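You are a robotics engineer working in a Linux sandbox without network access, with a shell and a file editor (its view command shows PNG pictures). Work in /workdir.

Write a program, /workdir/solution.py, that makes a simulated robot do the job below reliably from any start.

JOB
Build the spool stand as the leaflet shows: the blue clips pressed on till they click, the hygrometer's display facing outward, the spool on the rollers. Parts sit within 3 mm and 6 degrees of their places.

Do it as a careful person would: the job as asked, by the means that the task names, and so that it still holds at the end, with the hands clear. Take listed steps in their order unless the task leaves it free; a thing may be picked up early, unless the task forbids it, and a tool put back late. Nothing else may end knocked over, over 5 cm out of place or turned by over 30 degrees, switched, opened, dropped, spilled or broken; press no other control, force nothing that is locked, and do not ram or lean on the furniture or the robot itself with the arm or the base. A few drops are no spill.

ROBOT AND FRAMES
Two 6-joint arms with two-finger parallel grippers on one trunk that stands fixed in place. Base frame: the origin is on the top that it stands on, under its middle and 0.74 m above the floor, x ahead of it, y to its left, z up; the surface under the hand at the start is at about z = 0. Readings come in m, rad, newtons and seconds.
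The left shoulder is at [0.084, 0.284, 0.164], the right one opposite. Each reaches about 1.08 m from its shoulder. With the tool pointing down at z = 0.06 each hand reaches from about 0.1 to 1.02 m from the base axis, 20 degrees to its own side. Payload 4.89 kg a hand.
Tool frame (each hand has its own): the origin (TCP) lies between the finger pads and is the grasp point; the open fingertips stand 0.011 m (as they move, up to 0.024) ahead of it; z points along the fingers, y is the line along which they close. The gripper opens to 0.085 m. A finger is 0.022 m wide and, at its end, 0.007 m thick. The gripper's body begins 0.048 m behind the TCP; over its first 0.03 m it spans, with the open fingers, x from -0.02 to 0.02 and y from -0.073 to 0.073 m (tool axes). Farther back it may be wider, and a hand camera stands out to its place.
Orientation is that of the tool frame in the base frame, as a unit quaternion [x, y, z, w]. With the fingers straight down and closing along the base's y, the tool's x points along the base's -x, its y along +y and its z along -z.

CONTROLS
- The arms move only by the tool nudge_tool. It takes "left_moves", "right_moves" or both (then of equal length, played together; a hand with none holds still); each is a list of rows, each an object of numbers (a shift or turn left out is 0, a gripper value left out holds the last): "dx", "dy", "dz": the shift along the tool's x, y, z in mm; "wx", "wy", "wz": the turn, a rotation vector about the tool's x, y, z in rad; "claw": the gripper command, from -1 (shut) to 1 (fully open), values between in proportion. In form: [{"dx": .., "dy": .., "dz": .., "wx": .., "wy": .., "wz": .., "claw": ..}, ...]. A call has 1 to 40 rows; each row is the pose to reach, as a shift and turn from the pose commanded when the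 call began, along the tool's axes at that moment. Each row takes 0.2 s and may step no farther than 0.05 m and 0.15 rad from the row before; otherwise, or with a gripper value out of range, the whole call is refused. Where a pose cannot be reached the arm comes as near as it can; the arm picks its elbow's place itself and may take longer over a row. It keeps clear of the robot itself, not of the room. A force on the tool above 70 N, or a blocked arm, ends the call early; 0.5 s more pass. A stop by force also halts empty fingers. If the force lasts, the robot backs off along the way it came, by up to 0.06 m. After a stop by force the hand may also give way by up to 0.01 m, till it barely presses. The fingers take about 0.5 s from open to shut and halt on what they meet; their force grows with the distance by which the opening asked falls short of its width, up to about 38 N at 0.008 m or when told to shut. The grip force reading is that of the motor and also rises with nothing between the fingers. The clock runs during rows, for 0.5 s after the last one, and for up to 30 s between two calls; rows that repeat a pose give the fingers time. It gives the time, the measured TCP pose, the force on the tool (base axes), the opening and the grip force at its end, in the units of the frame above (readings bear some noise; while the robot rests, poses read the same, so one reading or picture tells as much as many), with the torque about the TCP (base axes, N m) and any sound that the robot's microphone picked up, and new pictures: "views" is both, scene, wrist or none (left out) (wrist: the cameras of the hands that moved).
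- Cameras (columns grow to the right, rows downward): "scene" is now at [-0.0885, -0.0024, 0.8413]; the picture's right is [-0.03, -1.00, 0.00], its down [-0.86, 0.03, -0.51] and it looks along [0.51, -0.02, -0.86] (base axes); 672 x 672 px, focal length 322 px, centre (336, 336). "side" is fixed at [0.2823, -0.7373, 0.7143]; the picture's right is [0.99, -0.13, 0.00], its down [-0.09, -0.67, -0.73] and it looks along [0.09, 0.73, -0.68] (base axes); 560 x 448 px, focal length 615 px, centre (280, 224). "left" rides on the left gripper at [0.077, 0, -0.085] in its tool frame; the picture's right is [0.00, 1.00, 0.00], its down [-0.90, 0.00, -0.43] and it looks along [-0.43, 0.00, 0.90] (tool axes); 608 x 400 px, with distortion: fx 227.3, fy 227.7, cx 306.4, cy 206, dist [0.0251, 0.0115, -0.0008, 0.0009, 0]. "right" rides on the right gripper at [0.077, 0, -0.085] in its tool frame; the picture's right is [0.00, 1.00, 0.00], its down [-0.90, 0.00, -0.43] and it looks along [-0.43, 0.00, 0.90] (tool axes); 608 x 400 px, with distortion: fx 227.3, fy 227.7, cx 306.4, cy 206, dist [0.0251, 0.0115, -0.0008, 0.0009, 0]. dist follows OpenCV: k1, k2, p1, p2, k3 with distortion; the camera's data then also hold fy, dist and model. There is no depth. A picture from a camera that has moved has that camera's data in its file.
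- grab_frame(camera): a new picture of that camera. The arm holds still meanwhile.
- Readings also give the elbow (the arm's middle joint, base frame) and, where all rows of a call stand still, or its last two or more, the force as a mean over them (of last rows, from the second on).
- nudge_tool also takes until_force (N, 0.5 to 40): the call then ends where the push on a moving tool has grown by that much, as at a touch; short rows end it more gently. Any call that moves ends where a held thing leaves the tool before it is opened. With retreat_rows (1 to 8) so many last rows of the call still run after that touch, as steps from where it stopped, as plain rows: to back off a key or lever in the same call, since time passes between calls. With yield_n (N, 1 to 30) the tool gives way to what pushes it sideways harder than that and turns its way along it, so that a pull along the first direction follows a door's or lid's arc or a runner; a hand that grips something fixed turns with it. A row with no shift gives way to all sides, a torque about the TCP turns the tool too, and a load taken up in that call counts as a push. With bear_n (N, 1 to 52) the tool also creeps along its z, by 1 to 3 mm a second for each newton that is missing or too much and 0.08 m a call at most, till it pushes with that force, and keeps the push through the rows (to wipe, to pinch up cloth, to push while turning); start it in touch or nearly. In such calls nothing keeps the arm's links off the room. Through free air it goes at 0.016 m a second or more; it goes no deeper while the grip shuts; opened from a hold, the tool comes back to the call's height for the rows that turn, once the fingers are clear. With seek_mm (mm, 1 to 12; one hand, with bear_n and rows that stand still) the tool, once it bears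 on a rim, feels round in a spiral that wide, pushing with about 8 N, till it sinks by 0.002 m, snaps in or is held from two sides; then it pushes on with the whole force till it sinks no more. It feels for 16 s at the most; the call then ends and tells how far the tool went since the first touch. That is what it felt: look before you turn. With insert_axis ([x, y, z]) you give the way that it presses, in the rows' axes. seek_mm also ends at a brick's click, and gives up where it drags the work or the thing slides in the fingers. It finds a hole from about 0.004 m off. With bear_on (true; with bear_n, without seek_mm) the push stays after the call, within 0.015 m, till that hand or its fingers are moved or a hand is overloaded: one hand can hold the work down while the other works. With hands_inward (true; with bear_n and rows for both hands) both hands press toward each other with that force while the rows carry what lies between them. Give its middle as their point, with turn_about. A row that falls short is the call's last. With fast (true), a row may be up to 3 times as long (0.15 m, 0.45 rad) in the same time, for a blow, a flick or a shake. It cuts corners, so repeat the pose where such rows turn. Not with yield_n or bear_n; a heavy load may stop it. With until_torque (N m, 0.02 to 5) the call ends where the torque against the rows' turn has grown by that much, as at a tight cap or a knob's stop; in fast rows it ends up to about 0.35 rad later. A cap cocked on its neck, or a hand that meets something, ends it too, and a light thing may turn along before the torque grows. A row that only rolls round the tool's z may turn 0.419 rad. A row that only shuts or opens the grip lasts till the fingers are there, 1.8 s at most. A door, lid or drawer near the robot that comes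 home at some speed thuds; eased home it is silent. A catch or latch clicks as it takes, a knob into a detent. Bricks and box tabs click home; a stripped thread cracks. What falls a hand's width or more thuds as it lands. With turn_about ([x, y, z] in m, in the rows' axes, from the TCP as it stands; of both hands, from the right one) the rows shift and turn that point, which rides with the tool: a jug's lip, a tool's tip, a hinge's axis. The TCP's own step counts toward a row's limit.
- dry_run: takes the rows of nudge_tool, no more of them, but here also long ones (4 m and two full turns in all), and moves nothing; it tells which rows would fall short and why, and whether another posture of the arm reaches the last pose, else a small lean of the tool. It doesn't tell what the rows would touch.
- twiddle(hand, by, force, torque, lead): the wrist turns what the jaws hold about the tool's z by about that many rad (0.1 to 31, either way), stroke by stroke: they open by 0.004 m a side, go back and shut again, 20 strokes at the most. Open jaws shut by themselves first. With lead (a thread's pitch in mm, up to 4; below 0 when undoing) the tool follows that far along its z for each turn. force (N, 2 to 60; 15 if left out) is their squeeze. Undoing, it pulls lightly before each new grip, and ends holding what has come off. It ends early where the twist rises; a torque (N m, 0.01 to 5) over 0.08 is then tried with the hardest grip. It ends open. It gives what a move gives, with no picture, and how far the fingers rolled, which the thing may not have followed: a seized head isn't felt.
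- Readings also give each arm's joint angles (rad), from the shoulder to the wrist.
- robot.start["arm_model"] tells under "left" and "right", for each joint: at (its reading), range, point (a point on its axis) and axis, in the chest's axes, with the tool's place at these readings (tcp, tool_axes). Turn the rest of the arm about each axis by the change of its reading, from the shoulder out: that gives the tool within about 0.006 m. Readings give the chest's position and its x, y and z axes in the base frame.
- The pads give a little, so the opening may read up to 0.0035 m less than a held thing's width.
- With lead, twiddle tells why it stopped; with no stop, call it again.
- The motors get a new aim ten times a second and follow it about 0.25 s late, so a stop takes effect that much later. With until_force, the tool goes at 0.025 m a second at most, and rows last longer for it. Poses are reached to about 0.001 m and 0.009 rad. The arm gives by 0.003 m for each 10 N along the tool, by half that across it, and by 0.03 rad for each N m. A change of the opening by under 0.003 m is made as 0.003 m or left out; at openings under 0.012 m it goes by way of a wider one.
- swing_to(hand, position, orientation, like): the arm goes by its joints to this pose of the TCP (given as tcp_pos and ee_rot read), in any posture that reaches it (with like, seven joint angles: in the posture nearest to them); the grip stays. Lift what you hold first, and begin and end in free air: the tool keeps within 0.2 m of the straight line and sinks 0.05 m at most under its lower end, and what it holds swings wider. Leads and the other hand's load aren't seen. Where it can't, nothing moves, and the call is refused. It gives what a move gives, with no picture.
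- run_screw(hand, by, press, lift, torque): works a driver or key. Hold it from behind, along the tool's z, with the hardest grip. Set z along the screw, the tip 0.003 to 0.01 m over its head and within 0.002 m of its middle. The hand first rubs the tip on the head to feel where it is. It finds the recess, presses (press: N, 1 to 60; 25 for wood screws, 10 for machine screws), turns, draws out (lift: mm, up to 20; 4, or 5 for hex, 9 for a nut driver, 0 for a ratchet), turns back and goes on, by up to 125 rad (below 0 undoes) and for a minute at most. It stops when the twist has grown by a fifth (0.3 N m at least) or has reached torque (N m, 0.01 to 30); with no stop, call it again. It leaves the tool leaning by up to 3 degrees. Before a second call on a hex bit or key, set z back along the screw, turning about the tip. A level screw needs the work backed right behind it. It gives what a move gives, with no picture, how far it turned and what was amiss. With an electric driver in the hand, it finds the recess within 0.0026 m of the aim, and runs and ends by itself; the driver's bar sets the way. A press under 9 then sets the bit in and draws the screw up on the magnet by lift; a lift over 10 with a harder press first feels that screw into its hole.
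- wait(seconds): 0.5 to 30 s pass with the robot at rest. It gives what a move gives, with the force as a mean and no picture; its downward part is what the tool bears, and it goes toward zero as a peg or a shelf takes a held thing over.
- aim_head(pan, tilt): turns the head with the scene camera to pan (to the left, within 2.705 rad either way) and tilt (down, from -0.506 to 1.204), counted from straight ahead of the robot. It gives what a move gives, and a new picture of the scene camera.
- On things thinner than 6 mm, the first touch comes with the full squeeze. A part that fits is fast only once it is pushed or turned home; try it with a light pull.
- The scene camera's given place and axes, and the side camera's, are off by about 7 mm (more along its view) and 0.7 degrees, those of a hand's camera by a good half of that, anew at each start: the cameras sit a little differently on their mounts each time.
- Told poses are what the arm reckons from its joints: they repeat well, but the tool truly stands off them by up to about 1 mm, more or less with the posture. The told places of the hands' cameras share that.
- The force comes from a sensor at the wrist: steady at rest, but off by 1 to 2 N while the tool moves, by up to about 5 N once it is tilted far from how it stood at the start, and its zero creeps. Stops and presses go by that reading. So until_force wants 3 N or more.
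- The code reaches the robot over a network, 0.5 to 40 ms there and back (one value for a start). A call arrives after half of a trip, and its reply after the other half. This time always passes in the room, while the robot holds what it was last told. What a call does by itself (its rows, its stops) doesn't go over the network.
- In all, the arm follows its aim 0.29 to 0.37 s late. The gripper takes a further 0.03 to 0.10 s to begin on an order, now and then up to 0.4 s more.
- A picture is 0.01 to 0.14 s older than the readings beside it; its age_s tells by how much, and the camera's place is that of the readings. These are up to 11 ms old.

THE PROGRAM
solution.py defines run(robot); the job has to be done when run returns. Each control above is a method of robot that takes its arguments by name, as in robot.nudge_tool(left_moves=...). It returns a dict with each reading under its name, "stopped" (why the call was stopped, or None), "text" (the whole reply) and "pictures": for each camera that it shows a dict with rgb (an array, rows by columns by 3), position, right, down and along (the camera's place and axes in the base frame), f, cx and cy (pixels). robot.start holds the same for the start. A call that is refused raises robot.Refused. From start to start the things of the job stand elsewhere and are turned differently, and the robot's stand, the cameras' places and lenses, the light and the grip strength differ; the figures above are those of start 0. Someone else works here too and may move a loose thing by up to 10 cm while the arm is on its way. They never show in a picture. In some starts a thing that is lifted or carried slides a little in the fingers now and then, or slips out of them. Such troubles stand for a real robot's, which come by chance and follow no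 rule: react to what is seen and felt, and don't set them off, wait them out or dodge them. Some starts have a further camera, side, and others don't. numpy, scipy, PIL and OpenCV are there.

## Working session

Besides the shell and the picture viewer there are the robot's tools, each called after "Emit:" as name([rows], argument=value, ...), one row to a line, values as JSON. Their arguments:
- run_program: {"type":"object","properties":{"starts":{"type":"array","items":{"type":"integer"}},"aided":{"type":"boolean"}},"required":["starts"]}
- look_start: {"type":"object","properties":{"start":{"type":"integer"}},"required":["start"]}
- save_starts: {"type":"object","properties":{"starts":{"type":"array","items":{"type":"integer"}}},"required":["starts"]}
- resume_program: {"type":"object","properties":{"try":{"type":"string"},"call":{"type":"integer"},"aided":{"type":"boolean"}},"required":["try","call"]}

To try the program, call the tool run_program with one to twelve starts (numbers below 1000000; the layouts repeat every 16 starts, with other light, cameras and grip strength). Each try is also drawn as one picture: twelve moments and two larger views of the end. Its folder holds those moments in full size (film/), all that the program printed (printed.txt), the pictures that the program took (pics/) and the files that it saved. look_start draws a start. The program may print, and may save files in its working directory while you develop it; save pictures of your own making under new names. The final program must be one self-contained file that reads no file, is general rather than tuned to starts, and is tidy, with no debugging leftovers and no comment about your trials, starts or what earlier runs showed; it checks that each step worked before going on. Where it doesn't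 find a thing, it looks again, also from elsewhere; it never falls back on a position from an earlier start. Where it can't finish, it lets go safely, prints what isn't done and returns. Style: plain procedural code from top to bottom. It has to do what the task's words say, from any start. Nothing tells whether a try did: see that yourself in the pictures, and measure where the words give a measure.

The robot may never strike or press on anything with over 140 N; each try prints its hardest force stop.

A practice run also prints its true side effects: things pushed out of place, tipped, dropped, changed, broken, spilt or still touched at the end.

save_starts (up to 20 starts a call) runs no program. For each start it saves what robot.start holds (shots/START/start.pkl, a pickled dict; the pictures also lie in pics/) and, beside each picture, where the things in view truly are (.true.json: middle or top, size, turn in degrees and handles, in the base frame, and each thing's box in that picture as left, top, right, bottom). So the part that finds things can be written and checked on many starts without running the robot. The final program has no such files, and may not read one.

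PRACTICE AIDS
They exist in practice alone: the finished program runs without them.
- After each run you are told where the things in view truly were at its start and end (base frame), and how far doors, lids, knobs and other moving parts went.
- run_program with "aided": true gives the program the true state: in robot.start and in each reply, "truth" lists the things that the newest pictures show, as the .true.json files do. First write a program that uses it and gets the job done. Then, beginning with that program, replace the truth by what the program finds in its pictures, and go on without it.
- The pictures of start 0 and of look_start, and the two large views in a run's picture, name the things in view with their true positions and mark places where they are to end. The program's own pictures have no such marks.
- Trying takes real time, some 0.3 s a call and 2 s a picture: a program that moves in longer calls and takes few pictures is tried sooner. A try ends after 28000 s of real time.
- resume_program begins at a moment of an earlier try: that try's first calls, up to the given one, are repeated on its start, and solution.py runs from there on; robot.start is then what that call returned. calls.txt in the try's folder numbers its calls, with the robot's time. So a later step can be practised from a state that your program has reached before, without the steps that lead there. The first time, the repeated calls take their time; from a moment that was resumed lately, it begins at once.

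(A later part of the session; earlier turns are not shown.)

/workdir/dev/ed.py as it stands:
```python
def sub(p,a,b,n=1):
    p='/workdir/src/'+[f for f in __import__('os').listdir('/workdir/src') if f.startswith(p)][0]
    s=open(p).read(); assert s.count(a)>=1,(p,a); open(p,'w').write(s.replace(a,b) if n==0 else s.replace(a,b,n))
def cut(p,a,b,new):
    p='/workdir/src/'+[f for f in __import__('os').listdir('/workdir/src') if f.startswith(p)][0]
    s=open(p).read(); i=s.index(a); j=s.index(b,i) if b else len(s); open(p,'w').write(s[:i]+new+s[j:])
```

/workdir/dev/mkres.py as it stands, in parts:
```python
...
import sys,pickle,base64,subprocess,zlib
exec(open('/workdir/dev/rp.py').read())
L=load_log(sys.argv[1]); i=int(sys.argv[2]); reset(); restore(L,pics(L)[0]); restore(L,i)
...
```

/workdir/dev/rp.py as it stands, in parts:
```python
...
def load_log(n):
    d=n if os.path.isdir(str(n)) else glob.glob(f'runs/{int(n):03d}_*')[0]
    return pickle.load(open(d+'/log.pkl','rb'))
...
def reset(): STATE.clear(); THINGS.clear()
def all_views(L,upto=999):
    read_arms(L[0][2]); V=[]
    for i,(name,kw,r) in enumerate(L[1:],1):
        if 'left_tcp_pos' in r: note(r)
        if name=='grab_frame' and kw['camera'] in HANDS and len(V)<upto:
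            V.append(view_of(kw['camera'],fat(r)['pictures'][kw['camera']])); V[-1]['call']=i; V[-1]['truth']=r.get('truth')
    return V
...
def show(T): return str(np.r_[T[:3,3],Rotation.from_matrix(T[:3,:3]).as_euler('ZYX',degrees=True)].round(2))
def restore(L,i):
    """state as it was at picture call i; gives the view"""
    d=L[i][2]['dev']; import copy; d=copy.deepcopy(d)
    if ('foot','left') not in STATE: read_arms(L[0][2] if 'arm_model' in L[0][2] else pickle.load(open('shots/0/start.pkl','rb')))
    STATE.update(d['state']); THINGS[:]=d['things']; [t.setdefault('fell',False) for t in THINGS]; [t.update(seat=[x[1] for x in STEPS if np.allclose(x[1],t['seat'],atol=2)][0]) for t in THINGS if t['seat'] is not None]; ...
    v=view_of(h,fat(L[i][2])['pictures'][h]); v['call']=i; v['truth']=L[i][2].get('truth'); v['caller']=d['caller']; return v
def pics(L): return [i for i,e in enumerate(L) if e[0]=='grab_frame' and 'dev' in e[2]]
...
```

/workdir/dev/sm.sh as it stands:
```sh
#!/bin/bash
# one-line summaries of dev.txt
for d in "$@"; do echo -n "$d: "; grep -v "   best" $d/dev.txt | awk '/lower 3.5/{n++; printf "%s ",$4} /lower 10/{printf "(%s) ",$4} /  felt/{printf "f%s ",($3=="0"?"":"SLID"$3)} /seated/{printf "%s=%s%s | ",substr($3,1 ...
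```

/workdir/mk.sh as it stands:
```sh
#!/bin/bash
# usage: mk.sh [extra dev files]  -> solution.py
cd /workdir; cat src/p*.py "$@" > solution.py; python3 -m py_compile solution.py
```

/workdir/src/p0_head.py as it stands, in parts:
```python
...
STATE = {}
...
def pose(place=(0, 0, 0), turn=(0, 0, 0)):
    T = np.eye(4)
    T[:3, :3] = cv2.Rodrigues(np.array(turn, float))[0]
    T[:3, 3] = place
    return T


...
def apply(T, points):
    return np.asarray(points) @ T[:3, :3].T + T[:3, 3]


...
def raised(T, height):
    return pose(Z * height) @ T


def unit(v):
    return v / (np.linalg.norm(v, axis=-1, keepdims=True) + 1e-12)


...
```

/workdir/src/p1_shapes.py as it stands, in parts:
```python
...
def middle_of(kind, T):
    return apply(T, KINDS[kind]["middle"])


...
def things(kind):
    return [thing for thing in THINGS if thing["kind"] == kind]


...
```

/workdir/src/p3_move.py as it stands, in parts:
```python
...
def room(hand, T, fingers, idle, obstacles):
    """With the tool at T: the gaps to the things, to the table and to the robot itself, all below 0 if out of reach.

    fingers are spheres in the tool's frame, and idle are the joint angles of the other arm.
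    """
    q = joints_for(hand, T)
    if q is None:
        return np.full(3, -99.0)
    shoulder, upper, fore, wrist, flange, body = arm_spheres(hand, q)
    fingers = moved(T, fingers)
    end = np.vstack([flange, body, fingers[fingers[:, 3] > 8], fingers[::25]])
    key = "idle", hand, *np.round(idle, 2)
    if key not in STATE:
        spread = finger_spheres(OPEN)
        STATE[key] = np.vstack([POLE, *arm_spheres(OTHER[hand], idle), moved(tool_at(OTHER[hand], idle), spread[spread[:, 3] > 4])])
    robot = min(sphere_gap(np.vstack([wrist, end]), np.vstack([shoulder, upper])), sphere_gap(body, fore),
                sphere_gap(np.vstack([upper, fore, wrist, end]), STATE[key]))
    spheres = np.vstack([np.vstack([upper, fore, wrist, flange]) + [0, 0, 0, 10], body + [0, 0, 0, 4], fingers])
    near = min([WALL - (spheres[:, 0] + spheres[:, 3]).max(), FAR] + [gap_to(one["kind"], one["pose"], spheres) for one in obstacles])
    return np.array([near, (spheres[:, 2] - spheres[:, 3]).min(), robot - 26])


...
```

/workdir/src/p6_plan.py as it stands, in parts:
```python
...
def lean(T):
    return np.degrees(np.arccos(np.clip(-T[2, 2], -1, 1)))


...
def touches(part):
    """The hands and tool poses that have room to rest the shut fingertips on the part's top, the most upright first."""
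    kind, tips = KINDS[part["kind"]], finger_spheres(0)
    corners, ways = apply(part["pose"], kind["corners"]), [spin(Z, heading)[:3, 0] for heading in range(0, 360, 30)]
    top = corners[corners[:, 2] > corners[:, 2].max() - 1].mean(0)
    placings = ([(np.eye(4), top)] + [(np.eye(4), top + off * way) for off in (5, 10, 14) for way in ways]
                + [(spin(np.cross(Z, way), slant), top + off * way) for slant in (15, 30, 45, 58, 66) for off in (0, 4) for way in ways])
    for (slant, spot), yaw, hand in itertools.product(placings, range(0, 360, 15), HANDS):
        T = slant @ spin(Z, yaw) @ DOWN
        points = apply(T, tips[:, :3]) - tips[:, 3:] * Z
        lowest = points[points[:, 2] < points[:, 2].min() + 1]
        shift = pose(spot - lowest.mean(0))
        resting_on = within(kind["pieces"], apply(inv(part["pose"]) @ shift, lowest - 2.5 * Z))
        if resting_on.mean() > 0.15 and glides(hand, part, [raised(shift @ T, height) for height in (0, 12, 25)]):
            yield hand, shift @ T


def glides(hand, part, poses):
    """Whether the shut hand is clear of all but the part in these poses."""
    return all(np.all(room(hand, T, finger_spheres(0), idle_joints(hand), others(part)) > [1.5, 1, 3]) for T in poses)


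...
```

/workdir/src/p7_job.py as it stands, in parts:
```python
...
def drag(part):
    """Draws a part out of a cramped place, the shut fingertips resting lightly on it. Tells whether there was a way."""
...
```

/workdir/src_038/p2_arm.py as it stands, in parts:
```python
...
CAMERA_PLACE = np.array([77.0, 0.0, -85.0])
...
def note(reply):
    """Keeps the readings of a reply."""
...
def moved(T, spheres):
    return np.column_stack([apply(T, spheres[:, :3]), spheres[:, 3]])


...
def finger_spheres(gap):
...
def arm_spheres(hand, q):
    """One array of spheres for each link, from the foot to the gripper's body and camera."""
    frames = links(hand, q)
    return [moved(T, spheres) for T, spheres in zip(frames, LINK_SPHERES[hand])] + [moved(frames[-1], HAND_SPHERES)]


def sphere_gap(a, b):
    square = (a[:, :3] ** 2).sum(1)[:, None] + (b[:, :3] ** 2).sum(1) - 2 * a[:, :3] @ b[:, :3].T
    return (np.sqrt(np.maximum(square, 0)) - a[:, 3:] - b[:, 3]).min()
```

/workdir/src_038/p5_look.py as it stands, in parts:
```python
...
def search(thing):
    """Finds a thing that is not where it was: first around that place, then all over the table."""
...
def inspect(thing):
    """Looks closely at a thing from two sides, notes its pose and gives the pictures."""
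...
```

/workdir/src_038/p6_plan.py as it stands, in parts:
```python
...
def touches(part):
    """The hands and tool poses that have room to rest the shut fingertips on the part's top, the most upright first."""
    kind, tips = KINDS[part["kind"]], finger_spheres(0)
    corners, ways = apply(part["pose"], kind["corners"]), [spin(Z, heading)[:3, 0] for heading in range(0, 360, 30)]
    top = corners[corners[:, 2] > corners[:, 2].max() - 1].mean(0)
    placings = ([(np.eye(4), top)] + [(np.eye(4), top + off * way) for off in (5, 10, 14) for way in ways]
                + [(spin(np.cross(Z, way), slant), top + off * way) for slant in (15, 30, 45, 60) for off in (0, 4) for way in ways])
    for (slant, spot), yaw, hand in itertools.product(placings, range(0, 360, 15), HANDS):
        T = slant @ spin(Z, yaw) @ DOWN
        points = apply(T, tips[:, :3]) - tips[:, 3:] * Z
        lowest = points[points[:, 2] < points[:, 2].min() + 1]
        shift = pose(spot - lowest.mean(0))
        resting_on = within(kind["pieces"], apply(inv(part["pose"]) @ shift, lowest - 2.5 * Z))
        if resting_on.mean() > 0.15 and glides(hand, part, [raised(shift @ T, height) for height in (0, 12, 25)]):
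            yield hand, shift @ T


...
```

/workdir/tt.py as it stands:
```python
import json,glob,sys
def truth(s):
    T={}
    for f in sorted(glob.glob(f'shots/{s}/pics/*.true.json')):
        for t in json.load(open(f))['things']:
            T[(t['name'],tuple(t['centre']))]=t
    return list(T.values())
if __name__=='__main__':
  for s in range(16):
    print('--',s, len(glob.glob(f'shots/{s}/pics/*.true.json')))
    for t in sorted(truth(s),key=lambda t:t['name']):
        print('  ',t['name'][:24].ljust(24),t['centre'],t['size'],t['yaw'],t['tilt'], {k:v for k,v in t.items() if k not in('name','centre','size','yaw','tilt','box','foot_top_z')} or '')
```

```bash
cd /workdir; bash dev/sm.sh runs/043_*; grep -v best runs/043_*/dev.txt | head -30; grep seated runs/043_*/dev.txt
```

```text
runs/043_start47: D 0.0 1.9 clip=0.87 | p1.1 | -0.4 pod=0.86 | -0.5 hygr=0.86 | 9.6 10.1 f 10.1 10.0 9.5 8.9 9.6 9.5 10.2 9.4 10.1 10.0 10.0 8.9 9.4 9.4 10.1 0.1 eye=0.83 | -0.1 spoo=0.82 | GONE-clip clip=0.0NO | GONE-clip clip=0.0NO | GONE-clip clip=0.0NO | 1.7 clip=0.78 | 
   T@477 hand can press the clip; clip=0.73 | 
   T@483 hand can press the clip; clip=0.75 | 
   T@489 hand can press the clip; clip=0.73 | 
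   T@495 hand can press the clip; clip=0.76 | 
   T@501 hand can press the clip; clip=0.7 | 
   T@507 hand can press the clip; clip=0.75 | 
   T@513 hand can press the clip; clip=0.72 | 
   T@519 hand can press the clip; clip=0.77 | 
   T@525 hand can press the clip; clip=0.73 | 
   T@531 hand can press the clip; clip=0.76 | 
   T@537 hand can press the clip; 
34 inspect clip [197.4 434.6   5.7  78.3   0.  -90. ] err [-0.1  0.1 -0.3] y-102.0 t90
34 plan clip None
34 detour ('right', 1, 39, 22, '[262.6  60.    5.8  90.    0.  -90. ]')
41   refit clip [197.7 433.9   5.7  77.9   0.  -90. ] 0.91 err [ 0.2 -0.6 -0.3] y-102.0 t90
43   refit clip [197.6 433.8   5.7  77.5   0.  -90. ] 0.87 err [ 0.  -0.7 -0.3] y-102.0 t90
45   picked gap 21.9
49   lower 3.5 0.0 [ 0.2 -0.7]
61 inspect clip [263.4  59.5   5.8  90.5   0.  -90. ] err [ 0.8  0.4 -0.2] y-90.0 t90
61 plan clip ('left', 0, 67, 22, 45)
67   refit clip [263.3  59.5   5.8  90.5   0.  -90. ] 0.89 err [ 0.7  0.5 -0.2] y-90.0 t90
69   refit clip [263.   59.6   5.7  89.9   0.  -90. ] 0.9 err [ 0.4  0.6 -0.3] y-90.0 t90
71   picked gap 21.9
75   in hand [ 0.7 -0.1  0.5] [ 0. -0. -0.] 0.66 err [1.8 0.1 0.7] y53.0 t1
75   refit base [ 401.6  -30.9    0.  -126.7    0.     0. ] 0.75 err [ 0.6  0.1 -0.3] y-127.0 t0
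77   lower 3.5 1.9 [ 0.6 -0.3]
85   seated clip True 0.87 err [ 1.2  0.5 -1.4] y53.0 t0
89   lower 4 1.1 [ 0.4 -0.4]
92   REPLY snap None
93   pressed
99 inspect pod [ 189.5 -123.1    0.  -119.7    0.    -0. ] err [ 0.5 -0.1  0. ] y-120.0 t0
99 plan pod ('left', 0, 1, 28, 0)
102   refit pod [ 189.5 -123.2    0.  -119.8    0.    -0. ] 0.91 err [ 0.5 -0.2  0. ] y-120.0 t0
104   refit pod [ 189.5 -123.3   -0.4 -120.     0.    -0. ] 0.93 err [ 0.5 -0.3 -0.4] y-120.0 t0
106   picked gap 28.1
109   in hand [-0.5 -0.6 -0.1] [-0.   0.1 -0. ] 0.94 err [ 0.6  0.3 -0.5] y-126.0 t0
109   refit base [ 401.6  -31.6    0.  -126.8    0.     0. ] 0.83 err [ 0.6 -0.6 -0.3] y-127.0 t0
112   lower 3.5 -0.4 [0.2 0.1]
121   seated pod True 0.86 err [ 1.2 -0.7  0. ] y-127.0 t0
128 inspect hygrometer [222.5 -65.   -0.  -11.3  -0.   -0. ] err [ 0.5  1.  -0. ] y-11.0 t0
128 plan hygrometer ('left', 0, 2, 14, 0)
85   seated clip True 0.87 err [ 1.2  0.5 -1.4] y53.0 t0
121   seated pod True 0.86 err [ 1.2 -0.7  0. ] y-127.0 t0
151   seated hygrometer True 0.86 err [-0.2 -0.3 -0. ] y-127.0 t0
220   seated eye True 0.83 err [ 0.7  0.1 -0. ] y54.0 t0
251   seated spool True 0.82 err [ 0.9 -0.1  0.8] y-127.0 t90
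276   seated clip False 0.0 err [   7.2 -104.5   -0.4] y53.0 t0
288   seated clip False 0.0 err [ 55.1 -40.5  -0.4] y53.0 t0
299   seated clip False 0.0 err [-47.3 -63.8  -0.4] y53.0 t0
477   seated clip True 0.78 err [ 0.1  0.4 -1.4] y-126.0 t0
483   seated clip True 0.73 err [ 0.1  0.4 -1.4] y-126.0 t0
489   seated clip True 0.75 err [ 0.1  0.4 -1.4] y-126.0 t0
495   seated clip True 0.73 err [ 0.1  0.4 -1.4] y-126.0 t0
501   seated clip True 0.76 err [ 0.1  0.4 -1.4] y-126.0 t0
507   seated clip True 0.7 err [ 0.1  0.4 -1.4] y-126.0 t0
513   seated clip True 0.75 err [ 0.1  0.4 -1.4] y-126.0 t0
519   seated clip True 0.72 err [ 0.1  0.4 -1.4] y-126.0 t0
525   seated clip True 0.77 err [ 0.1  0.4 -1.4] y-126.0 t0
531   seated clip True 0.73 err [ 0.1  0.4 -1.4] y-126.0 t0
537   seated clip True 0.76 err [ 0.1  0.4 -1.4] y-126.0 t0
```

```bash
cd /workdir; grep -v best runs/043_*/dev.txt | sed -n '/^151/,/^220/p'; cat dev/dropc.py
```

```text
151   seated hygrometer True 0.86 err [-0.2 -0.3 -0. ] y-127.0 t0
161 inspect eye [ 236.  -361.6    6.1   -5.7   -0.     0. ] err [0.  0.4 0.1] y-94.0 t0
161 plan eye ('right', 0, 10, 12, 10)
166   refit eye [ 236.  -361.5    6.2   -5.3   -0.     0. ] 0.88 err [0.  0.5 0.2] y-94.0 t0
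168   refit eye [ 236.1 -361.5    6.1   -5.     0.     0. ] 0.85 err [0.1 0.5 0.1] y-94.0 t0
170   picked gap 13.5
174   in hand [ 0. -0.  0.] [-0.  0. -0.] 0.86 err [-0.1 -0.2  0.1] y54.0 t0
174   refit base [ 401.9  -31.6    0.  -126.8    0.     0. ] 0.83 err [ 0.9 -0.6 -0.3] y-127.0 t0
177   lower 3.5 9.6 [0.1 0.1]
180   lower 3.5 10.1 [0.2 0. ]
180   felt 0
182   lower 3.5 10.1 [ 0.3 -0.2]
184   lower 3.5 10.0 [ 0.1 -0.5]
186   lower 3.5 9.5 [-0.3  0.4]
188   lower 3.5 8.9 [-0.5  0.1]
190   lower 3.5 9.6 [-0.2  0.3]
192   lower 3.5 9.5 [-0.4  0.7]
194   lower 3.5 10.2 [-0.5 -0.3]
196   lower 3.5 9.4 [-0.7  0.6]
198   lower 3.5 10.1 [0.6 0.1]
200   lower 3.5 10.0 [0.1 0. ]
202   lower 3.5 10.0 [-0.  -0.3]
204   lower 3.5 8.9 [0.1 0.1]
206   lower 3.5 9.4 [-0.5  0.2]
208   lower 3.5 9.4 [-0.5  0.9]
210   lower 3.5 10.1 [-0.2  0. ]
212   lower 3.5 0.1 [0.2 0.5]
220   seated eye True 0.83 err [ 0.7  0.1 -0. ] y54.0 t0


# ======== dev: injected clip drops
DROPPED = []
_follow = follow
def follow(hand, poses, gap=None, **o):
    load = STATE['load', hand]
    if load and load['part']['kind'] in ('clip',) and not any(p is load['part'] for p in DROPPED) and sys._getframe(1).f_code.co_name == 'travel' and len(poses) > 3:
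        DROPPED.append(load['part']); rng = np.random.default_rng(int(abs(STATE['tool', hand][0, 3]) * 1000))
        k = int(rng.uniform(0, 1) * len(poses)); _follow(hand, poses[:k]); say('TROUBLE x injected drop', load['part']['kind'], fmt(load['part']['pose']))
        set_gap(hand, min(85, load['width'] + 20)); set_gap(hand, 0)
    return _follow(hand, poses, gap, **o)
```

```bash
cd /workdir; cat > dev/foot.py <<'E'


# ======== dev: push a clip against the left foot first
_build = build
def build():
    foot = STATE['foot', 'left']
    part = min(things('clip'), key=lambda p: np.linalg.norm((p['pose'][:3, 3] - foot)[:2]))
    inspect(part); keep = plan_drags
    def towards(part):
        way = unit((foot - middle_of('clip', part['pose'])) * [1, 1, 0]); d = np.linalg.norm((foot - middle_of('clip', part['pose']))[:2])
        for goal in (96, 100, 104, 110):
            for hand, T in itertools.islice(touches(part), 400):
                shift = pose(way * (d - goal))
                if hand == 'left' and glides(hand, part, [raised(shift @ T, 40), shift @ T]): yield hand, T, shift
    globals()['plan_drags'] = towards; drag(part); globals()['plan_drags'] = keep
    inspect(part)
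    _build()
E
./mk.sh dev/wrap.py dev/foot.py
```

```text
(no output)
```

Emit:
run_program(starts=[15], aided=true)

```text
start 15: the program crashed; ended at 175 s after 98 calls; force stops 0; side effects: ss keeper1 is still touched; picture: runs/044_start15/film.png
truly, at the start (base frame, m): stand base middle [0.401, -0.032, 0.008], turned -126.0 degrees; orange side frame middle [0.426, 0.313, 0.033], turned -82.0 degrees; white roller middle [0.351, 0.341, 0.026], turned -82.0 degrees; orange side frame middle [0.472, 0.32, 0.033], turned -82.0 degrees; white roller middle [0.363, 0.262, 0.026], turned -82.0 degrees; green desiccant pod middle [0.189, -0.123, 0.022], turned -120.0 degrees; black hygrometer middle [0.222, -0.066, 0.019], turned -14.0 degrees; yellow filament eye middle [0.235, -0.362, 0.04], turned -94.0 degrees; small sample spool middle [0.404, -0.278, 0.084], turned -91.0 degrees; blue axle clip middle [0.395, 0.125, 0.006], turned -60.0 degrees; blue axle clip middle [0.195, 0.434, 0.006], turned -102.0 degrees; blue axle clip middle [0.225, 0.126, 0.006], turned 71.0 degrees; blue axle clip middle [0.258, 0.044, 0.006], turned -18.0 degrees; leaflet middle [0.641, 0.01, 0.133], turned -87.0 degrees; parts board middle [0.375, 0.305, 0.009], turned -82.0 degrees; spool rest middle [0.404, -0.276, 0.01], turned -91.0 degrees
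truly, at the end (base frame, m): stand base middle [0.401, -0.032, 0.008], turned -126.0 degrees; orange side frame middle [0.426, 0.313, 0.033], turned -82.0 degrees; white roller middle [0.351, 0.341, 0.026], turned -82.0 degrees; orange side frame middle [0.472, 0.32, 0.033], turned -82.0 degrees; white roller middle [0.363, 0.262, 0.026], turned -82.0 degrees; green desiccant pod middle [0.189, -0.123, 0.022], turned -120.0 degrees; black hygrometer middle [0.222, -0.066, 0.019], turned -14.0 degrees; yellow filament eye middle [0.235, -0.362, 0.04], turned -94.0 degrees; small sample spool middle [0.404, -0.278, 0.084], turned -91.0 degrees; blue axle clip middle [0.395, 0.125, 0.006], turned -60.0 degrees; blue axle clip middle [0.172, 0.432, 0.006], turned -102.0 degrees; blue axle clip middle [0.225, 0.126, 0.006], turned 71.0 degrees; blue axle clip middle [0.258, 0.044, 0.006], turned -18.0 degrees; parts board middle [0.375, 0.305, 0.009], turned -82.0 degrees
Traceback (most recent call last):
  File "solution.py", line 1778, in run
    try: _run(spy)
         ~~~~^^^^^
  File "solution.py", line 1749, in run
    build()
    ~~~~~^^
  File "solution.py", line 1839, in build
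    globals()['plan_drags'] = towards; drag(part); globals()['plan_drags'] = keep
                                       ~~~~^^^^^^
  File "solution.py", line 1787, in g
    r = f(*a, **k); after(r, *a, **k); return r
  File "solution.py", line 1584, in drag
    rise(hand, 40)
    ~~~~^^^^^^^^^^
  File "solution.py", line 1430, in rise
    require(slide(hand, raised(STATE["aim", hand], height)), f"the {hand} hand cannot rise")
    ~~~~~~~^^^^^^^^^^^^^^^^^^^^^^^^^^^^^^^^^^^^^^^^^^^^^^^^^^^^^^^^^^^^^^^^^^^^^^^^^^^^^^^^^
  File "solution.py", line 28, in require
    raise Trouble(problem)
<run_path>.Trouble: the left hand cannot rise
```

```bash
cd /workdir; bash dev/sm.sh runs/044_*; grep -v best runs/044_*/dev.txt | grep -B3 -A4 dragged; grep seated runs/044_*/dev.txt
```

```text
runs/044_start15: -0.2 
   T@98 left hand cannot rise 0.5; 
```

```bash
cd /workdir; cat > /tmp/d2.py <<'E'
exec(open('/workdir/dev/rp.py').read())
L=load_log('runs/044_start15')
for i in range(92,99):
    n,kw,r=L[i]; h='left'
    print(i,n,len(kw.get(h+'_moves',[])),(1000*np.array(r.get(h+'_tcp_pos',[0]))).round(),r.get(h+'_force'),r.get('stopped'), r['text'][:400].replace('\n',' ') if i>96 else '')
reset(); restore(L,pics(L)[-1])
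for i in (96,97,98):
    note(L[i][2]); print(room('left',STATE['tool','left'],finger_spheres(0),STATE['joints','right'],[]),lean(STATE['tool','left']))
E
python3 /tmp/d2.py
```

```text
92 grab_frame 0 [0] None None 
93 dry_run 14 [0] None None 
94 nudge_tool 16 [210. 437.  60.] [0.5, 1.5, 0.0] None 
95 nudge_tool 22 [210. 437.  44.] [0.2, 1.7, 0.1] None 
96 nudge_tool 22 [210. 437.  34.] [0.2, 1.9, 0.9] stopped in row 17 (left hand): the force on the tool changed by as much as was asked; the commanded pose now lies on the row's line, as far along as the tool got 
97 nudge_tool 12 [188. 435.  34.] [2.5, 1.6, 4.9] None time_s: 174.4 left_tcp_pos: [0.1876, 0.435, 0.0339] left_ee_rot: [-0.116, 0.867, 0.064, -0.481] left_force: [2.5, 1.6, 4.9] left_ft_torque: [-0.07, 0.01, 0.23] left_finger_gap: 0.0 left_gripper_force: 20.7 left_joint angles: [-0.459, 0.129, 0.0, 2.498, 1.663, 1.955, 0.009] left_elbow: [0.112, 0.4379, 0.5849] left hand out of reach, approached as far as the arm can: row 8 (row 8: the arm would meet
98 nudge_tool 6 [188. 435.  34.] [2.4, 1.7, 4.9] None time_s: 175.3 left_tcp_pos: [0.1876, 0.435, 0.0339] left_ee_rot: [-0.116, 0.867, 0.064, -0.481] left_force: [2.4, 1.7, 4.9] left_ft_torque: [-0.06, 0.0, 0.23] left_finger_gap: 0.0 left_gripper_force: 20.6 left_joint angles: [-0.459, 0.129, 0.0, 2.498, 1.663, 1.955, 0.009] left_elbow: [0.112, 0.4379, 0.5849] left hand out of reach, approached as far as the arm can: row 1 (row 1: the arm would meet 
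[40.   10.98 24.27] 58.03137386137802
[40.   10.57 16.39] 58.03714780247127
[40.   10.57 16.39] 58.03714780247127
```

```bash
cd /workdir; cat > /tmp/d2.py <<'E'
exec(open('/workdir/dev/rp.py').read())
import re,collections
L=load_log('runs/044_start15')
for i in (97,98): print(L[i][2]['text'][380:900])
reset(); restore(L,pics(L)[-1]); note(L[98][2])
h='left'; q=STATE['joints',h]; S=arm_spheres(h,q); names='shoulder upper fore wrist flange body'.split(); S.append(moved(STATE['tool',h],finger_spheres(0))); names.append('fingers')
for a in range(7):
    for b in range(a+2,7): print(names[a],names[b],round(sphere_gap(S[a],S[b]),1))
print(show(STATE['tool',h]), apply(STATE['tool',h],CAMERA_PLACE))
E
python3 /tmp/d2.py; cat dev/sv.py | head -30; ls dev/*.npy
```

```text
: the arm would meet the robot's body; short by 0.004 m and 0.0 rad)
right_tcp_pos: [0.2501, -0.7601, 0.33]
right_ee_rot: [0.641, 0.768, -0.001, 0.0]
right_force: [0.3, 1.4, -1.0]
right_ft_torque: [-0.18, 0.04, -0.01]
right_finger_gap: 0.0853
right_gripper_force: 0.2
right_joint angles: [-1.41, -0.3, 0.0, 1.866, 1.566, 1.573, -0.019]
right_elbow: [0.0471, -0.2948, 0.57]
left joints allow a turn about the tool's z of: [0.349, 0.0]
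chest position: [-0.0001, -0.0002, 0.164]
chest axes: [[1.0, 0.0, 0.0], [0.0, 1.0, 0.0
 the arm would meet the robot's body; short by 0.01 m and 0.0 rad)
right_tcp_pos: [0.2501, -0.7602, 0.33]
right_ee_rot: [0.641, 0.768, -0.001, 0.0]
right_force: [0.3, 0.9, -0.7]
right_ft_torque: [-0.13, 0.03, -0.01]
right_finger_gap: 0.0853
right_gripper_force: 0.0
right_joint angles: [-1.41, -0.3, 0.0, 1.866, 1.566, 1.573, -0.019]
right_elbow: [0.0471, -0.2948, 0.57]
left joints allow a turn about the tool's z of: [0.349, 0.0]
chest position: [-0.0001, -0.0002, 0.164]
chest axes: [[1.0, 0.0, 0.0], [0.0, 1.0, 0.000
shoulder fore 144.4
shoulder wrist 149.4
shoulder flange 136.0
shoulder body 55.7
shoulder fingers 30.4
upper wrist 119.5
upper flange 147.0
upper body 72.9
upper fingers 116.2
fore flange 24.1
fore body 49.8
fore fingers 103.9
wrist body 14.8
wrist fingers 117.6
flange fingers 25.7
[ 187.67  435.76   33.91 -152.79  -54.96  157.21] [220.46 415.6  141.95]
exec(open('/workdir/dev/rp.py').read())
import tt
NAMES={'clip':'clip','frame':'frame','roller':'roller','pod':'pod','hygrometer':'hygrom','eye':'filament eye','spool':'sample spool','base':'base','leaflet':'leaflet','board':'board','eye rest':'guide rest','spool rest':'spool rest'}
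def err(th,s):
    c=[t for t in tt.truth(s%16) if NAMES[th['kind']] in t['name']]
    if th['pose'] is None: return 'MISSING'
    m=middle_of(th['kind'],th['pose'])
    if not c: return 'no truth '+str(m.round())
    t=min(c,key=lambda t:np.linalg.norm(1000*np.array(t['centre'])-m))
    return f"{np.linalg.norm((1000*np.array(t['centre'])-m)[:2]):.1f}/{(m[2]-1000*t['centre'][2]):.1f}"
def offline_survey(d,verbose=False):
    reset(); L=load_log(d); read_arms(L[0][2]); it=iter(list(enumerate(L))[1:])
    def nextview():
        for i,(name,kw,r) in it:
            if 'left_tcp_pos' in r: note(r)
            if name=='grab_frame' and kw['camera'] in HANDS:
                v=view_of(kw['camera'],fat(r)['pictures'][kw['camera']]); v['call']=i; ALL.append(v); return v
    g=globals(); g['ALL']=[]
    def ov(h,r):
        if r: raise Trouble('more views wanted')
        return [nextview() for _ in range(5)]
    g['overview']=ov; g['look_at']=lambda h,spots,*a:[nextview() for _ in spots]
    g['take_turn']=lambda *a:None; g['set_gap']=lambda *a:None; g['nextview']=nextview
    try: survey()
    except Trouble as e: print('TROUBLE',e)
def spy_best():
    f=best_pose
    def g(th,v,gs):
        r=f(th,v,gs); print('   best',th['kind'],len(v),show(r[0]),round(r[1],2)); return r
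    globals()['best_pose']=g
dev/C0.npy
dev/C0left.npy
```

View /workdir/runs/044_start15/film.png

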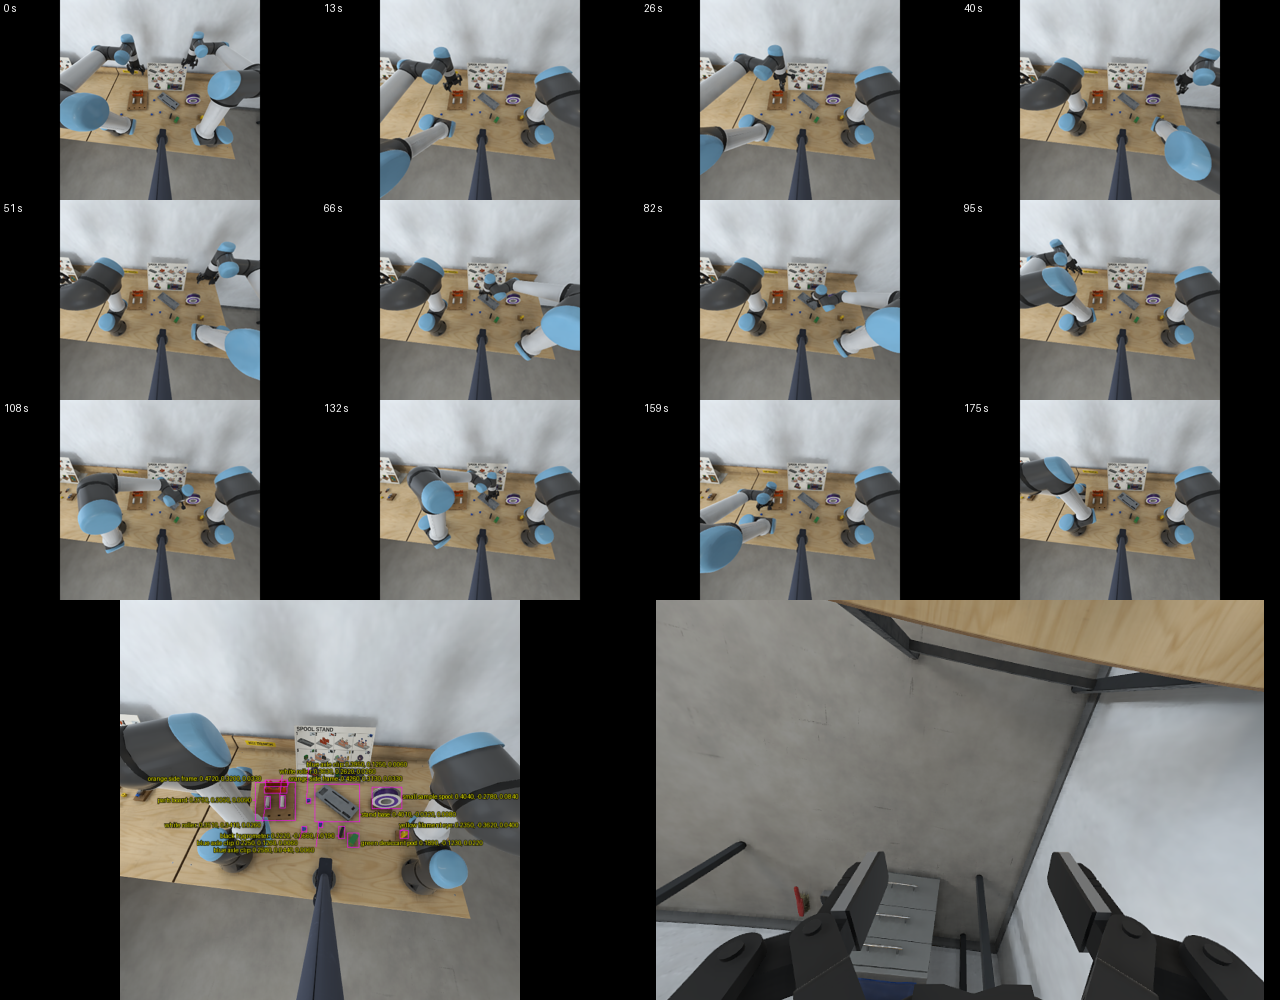

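```bash
cd /workdir; cat > /tmp/sc.py <<'E'
exec(open('/workdir/dev/rp.py').read())
import re
for r in sorted(glob.glob('runs/0[2-4]*')):
    if not os.path.exists(r+'/log.pkl') or not os.path.exists(r+'/dev.txt'): continue
    lines=[l for l in open(r+'/dev.txt') if 'best' not in l]
    if not any('left the fingers' in l and 'TROUBLE' in l for l in lines): continue
    L=load_log(r)
    for k,l in enumerate(lines):
        m=re.match(r'(\d+) TROUBLE the (\w+) left the fingers',l)
        if not m: continue
        i,kind=int(m[1]),m[2]; inj='injected' in ''.join(lines[k-2:k])
        kw=L[i][1]; h='left' if 'left_moves' in kw else 'right'
        p=1000*np.array(L[i][2][h+'_tcp_pos'])
        nxt=[x for x in lines[k:] if re.match(r'\d+ inspect '+kind,x)]
        if not nxt: continue
        q=np.array([float(v) for v in re.search(r'\[(.*?)\]',nxt[0])[1].split()[:3]])
        j=max(j for j in range(i) if L[j][0]=='nudge_tool'); p0=1000*np.array(L[j][2][h+'_tcp_pos'])
        row=re.search(r'row (\d+)',L[i][2].get('stopped') or '')
        print(r[5:],kind,'inj' if inj else 'NAT',f"z {p[2]:.0f} scatter {np.linalg.norm((p-q)[:2]):.0f}", 'from', p0.round(), 'stop',p.round(),'lies',q.round(), f"row {row and row[1]}/{len(kw[h+'_moves'])}")
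E
python3 /tmp/sc.py > /tmp/sc.txt; grep NAT /tmp/sc.txt; grep "clip inj" /tmp/sc.txt | awk '{print $5,$7}' | sort -n | tr '\n' ';'
```

```text
020_start6 clip NAT z 312 scatter 158 from [625. 138.  87.] stop [551. 266. 312.] lies [574. 422.   6.] row 22/39
020_start8 clip NAT z 90 scatter 63 from [127. 238.  30.] stop [126. 239.  90.] lies [188. 231.  11.] row 7/7
020_start8 clip NAT z 159 scatter 178 from [200. 246.  91.] stop [336. 180. 159.] lies [338.   2.  11.] row 9/15
020_start9 clip NAT z 154 scatter 258 from [324. -77. 150.] stop [408. -77. 154.] lies [ 269. -294.    6.] row 6/9
020_start9 clip NAT z 158 scatter 152 from [232. 406.  88.] stop [243. 392. 158.] lies [185. 533.   6.] row 4/17
023_start16 frame NAT z 77 scatter 2 from [468. -55.  86.] stop [469. -55.  77.] lies [471. -56.   6.] row 6/8
023_start16 clip NAT z 167 scatter 47 from [389. 353.  89.] stop [411. 307. 167.] lies [381. 343.   6.] row 5/27
026_start30 roller NAT z 138 scatter 58 from [289. 265. 106.] stop [350. 184. 138.] lies [305. 221.  26.] row 5/14
026_start30 clip NAT z 250 scatter 134 from [160. -85.  90.] stop [381. 261. 250.] lies [496. 193.   7.] row 17/36
026_start61 clip NAT z 226 scatter 142 from [266. 400.  87.] stop [527. 184. 226.] lies [446.  68.   6.] row 27/28
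027_start10 clip NAT z 120 scatter 159 from [475. 105.  87.] stop [338.  47. 120.] lies [490.  93.   6.] row 7/12
027_start10 clip NAT z 124 scatter 231 from [469.  85.  88.] stop [343.  24. 124.] lies [ 493. -151.    6.] row 13/18
029_start9 clip NAT z 120 scatter 90 from [ 368. -150.  120.] stop [ 377. -130.  120.] lies [ 289. -110.   11.] row 8/18
029_start9 clip NAT z 46 scatter 27 from [340. 459.  57.] stop [340. 459.  46.] lies [315. 468.   6.] row 5/5
029_start9 clip NAT z 159 scatter 129 from [304. 486.  90.] stop [371. 432. 159.] lies [494. 395.  12.] row 8/14
029_start9 clip NAT z 220 scatter 174 from [448. -24. 137.] stop [ 351. -114.  220.] lies [ 524. -126.    6.] row 19/28
033_start40 hygrometer NAT z 182 scatter 15 from [ 420. -437.  103.] stop [ 421. -436.  182.] lies [ 428. -424.    7.] row 4/20
033_start40 hygrometer NAT z 128 scatter 145 from [ 231. -310.   83.] stop [ 341. -385.  128.] lies [ 361. -242.    7.] row 14/14
035_start9 frame NAT z 111 scatter 1 from [463. 204.  50.] stop [462. 205. 111.] lies [462. 204.   6.] row 6/7
036_start8 frame NAT z 164 scatter 23 from [432. 213. 111.] stop [396.  42. 164.] lies [403.  64.   7.] row 9/12
037_start56 frame NAT z 109 scatter 1 from [387. 213.  51.] stop [387. 213. 109.] lies [387. 213.   6.] row 6/7
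037_start56 frame NAT z 110 scatter 2 from [386. 214.  51.] stop [386. 213. 110.] lies [387. 213.   6.] row 7/8
037_start56 frame NAT z 111 scatter 29 from [432. 212.  51.] stop [432. 213. 111.] lies [408. 230.  18.] row 8/8
037_start56 frame NAT z 102 scatter 22 from [424. 220.  42.] stop [424. 221. 102.] lies [405. 232.  18.] row 7/7
039_start47 frame NAT z 164 scatter 56 from [471. 320. 111.] stop [430.  79. 164.] lies [453. 131.  14.] row 11/19
039_start47 frame NAT z 155 scatter 49 from [ 447. -419.  160.] stop [ 459. -426.  155.] lies [ 443. -380.    4.] row 5/14
039_start59 frame NAT z 163 scatter 64 from [425. 232. 110.] stop [326.  -5. 163.] lies [372.  38.  -0.] row 15/16
042_start47 clip NAT z 128 scatter 146 from [192. 435.  89.] stop [286. 391. 128.] lies [151. 446.   6.] row 4/34
80 5;87 60;88 80;89 12;89 56;98 30;99 13;103 7;104 135;119 81;120 1;120 145;121 115;121 13;121 4;122 182;122 24;123 25;124 117;124 134;124 141;124 22;133 114;162 58;177 83;192 3;220 264;239 158;368 209;
```

```bash
cd /workdir; python3 - <<'E'
exec(open('/workdir/dev/ed.py').read())
sub('p6','for slant in (15, 30, 45, 58, 66) for off','for slant in (15, 30, 45, 60) for off')
sub('p3','fingers[::25]','fingers[::24]')
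E
cat dev/pl.py; (timeout 560 python3 dev/pl.py 0 1 2 3 4 5 6 7 > /tmp/pa.txt 2>&1 &) ; timeout 560 python3 dev/pl.py 8 9 10 11 12 13 14 15 > /tmp/pb.txt 2>&1; sleep 15; cat /tmp/pa.txt /tmp/pb.txt
```

```text
exec(open('/workdir/dev/rp.py').read())
import tt
def setup(s):
    reset(); st=pickle.load(open(f'shots/{s}/start.pkl','rb')); read_arms(st)
    for h in HANDS: STATE['tool',h]=STATE['aim',h]=parked(h); STATE['joints',h]=joints_for(h,parked(h))
    N={'clip':'clip','frame':'frame','roller':'roller','pod':'pod','hygrometer':'hygrom','eye':'filament eye','spool':'sample spool','base':'base','leaflet':'leaflet'}
    for t in tt.truth(s):
        for k,n in N.items():
            if n in t['name']:
                c=1000*np.array(t['centre']); yaw=t['yaw']+(90 if k in('leaflet','eye') else 0)
                T=resting(k,KINDS[k]['ups'][0],yaw,c,KINDS[k].get('stands',0))
                if k=='roller': T=resting(k,Z,yaw+90 if t['size'][0]>t['size'][1] else yaw,c,14)
                if not any(distance(T,o['pose'])<3 for o in things(k)): add_thing(k,T)
    add_rests()
if __name__=='__main__':
  for s in map(int,sys.argv[1:]):
    setup(s); base=things('base')[0]; out=[]; t0=time.time()
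    for name,seat,entry in STEPS:
        loose=[p for p in things(name) if p['seat'] is None]
        if not loose: out.append(name+':none'); continue
        part=min(loose,key=lambda p:distance(p['pose'],base['pose']@seat)); homes=[base['pose']@o for o in twins(name,seat)]
        p=plan_move(part,part['pose'],homes); tag=''
        if p is None: p,rest=plan_detour(part,homes); tag='DETOUR'
        out.append(f"{name[:3]}:{tag}"+(f"{p['hand'][0]}{p['park'] or ''}/{p['cost']:.0f}/{lean(part['pose']@p['grasp']['tool']):.0f}" if p else 'FAIL'))
        part['seat']=seat; set_pose(base,base['pose'])
    print(s,round(time.time()-t0),' '.join(out),flush=True)
0 27 fra:l/4/0 fra:l/4/0 rol:r/6/0 rol:r/7/0 cli:l/68/45 cli:l/68/45 cli:l/73/45 cli:l/68/45 pod:l/3/0 hyg:r/6/0 eye:r/12/20 spo:r/4/0
1 17 fra:l/4/0 fra:l/4/0 rol:l/7/0 rol:l/7/0 cli:l/78/30 cli:r/68/45 cli:r/68/45 cli:l/71/38 pod:r/30/20 hyg:r/3/0 eye:r/7/10 spo:l/4/0
2 18 fra:l/4/0 fra:l/4/0 rol:r/7/0 rol:l/7/0 cli:l/78/30 cli:l/69/45 cli:r/78/30 cli:r1/78/45 pod:r/4/0 hyg:l/5/0 eye:r/13/10 spo:r/4/0
3 17 fra:l/4/0 fra:l/4/0 rol:l/7/0 rol:r/7/0 cli:l/69/45 cli:l/70/38 cli:l/68/45 cli:r/68/45 pod:r/4/0 hyg:r/10/10 eye:r/3/0 spo:r/4/0
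4 36 fra:l/4/0 fra:l/4/0 rol:l/7/0 rol:l/7/0 cli:r/81/30 cli:l/68/45 cli:l/68/45 cli:DETOURr1/16/0 pod:r/9/10 hyg:r/3/0 eye:r/8/10 spo:r/4/0
5 32 fra:l/4/0 fra:l/4/0 rol:r/7/0 rol:r/7/0 cli:DETOURl/30/0 cli:l/68/45 cli:DETOURl/27/20 cli:DETOURl/26/20 pod:r/4/0 hyg:r/11/10 eye:r/17/20 spo:r/4/0
6 22 fra:l/4/0 fra:l/4/0 rol:r/7/0 rol:r/7/0 cli:DETOURl/13/0 cli:l/68/45 cli:r/68/45 cli:l/68/45 pod:r/30/30 hyg:l/4/0 eye:r/7/10 spo:r/4/0
7 21 fra:l/4/0 fra:l/4/0 rol:l/7/0 rol:l/7/0 cli:l/68/45 cli:DETOURl/8/0 cli:l/68/45 cli:r/68/45 pod:r/13/10 hyg:l/4/0 eye:r/19/20 spo:l/4/0
8 24 fra:l/4/0 fra:l/4/0 rol:r/7/0 rol:r/7/0 cli:l/78/45 cli:DETOURl/7/0 cli:l/68/45 cli:DETOURr1/17/0 pod:r/9/10 hyg:r/7/10 eye:r/18/20 spo:l/4/0
9 21 fra:r/4/0 fra:r/4/0 rol:r/7/0 rol:r/7/0 cli:r/68/52 cli:DETOURl/8/0 cli:r/68/45 cli:r/68/45 pod:l/3/0 hyg:r/5/0 eye:r/18/20 spo:r/4/0
10 16 fra:l/4/0 fra:l/4/0 rol:l/7/0 rol:l/7/0 cli:r/68/45 cli:l/68/45 cli:l/68/45 cli:l/78/30 pod:r/9/10 hyg:l1/20/20 eye:r/4/0 spo:l/4/0
11 20 fra:l/4/0 fra:l/4/0 rol:l/7/0 rol:l/7/0 cli:l/68/45 cli:l/71/38 cli:r/81/30 cli:DETOURl/31/10 pod:l/3/0 hyg:l/4/0 eye:r/18/20 spo:r/4/0
12 23 fra:l/4/0 fra:l/4/0 rol:r/7/0 rol:r/7/0 cli:r/69/45 cli:l/69/45 cli:l/68/52 cli:DETOURr1/16/0 pod:r/4/0 hyg:l/3/0 eye:r/6/10 spo:r/3/0
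13 43 fra:l/4/0 fra:l/4/0 rol:l/7/0 rol:l/7/0 cli:DETOURl/8/0 cli:r/72/38 cli:DETOURl/19/10 cli:l/70/60 pod:l/4/0 hyg:l/5/0 eye:r/6/10 spo:r/4/0
14 25 fra:l/4/0 fra:l/4/0 rol:r/7/0 rol:l/7/0 cli:DETOURl/16/0 cli:l/68/45 cli:l/70/38 cli:DETOURr1/16/0 pod:r/4/0 hyg:r/4/0 eye:r/18/20 spo:l/4/0
15 33 fra:l/4/0 fra:l/4/0 rol:l/7/0 rol:l/7/0 cli:r/72/45 cli:r/68/45 cli:l/68/45 cli:DETOURr1/39/20 pod:l/4/0 hyg:r/5/0 eye:r/13/10 spo:l/4/0
```

```bash
cd /workdir; ./mk.sh; python3 dev/lint.py; rm -rf src_045; cp -r src src_045; ./mk.sh dev/wrap.py
```

```text
unused def run
undefined set()
dups []
1757 lines; longest 135 over140 0
[]
```

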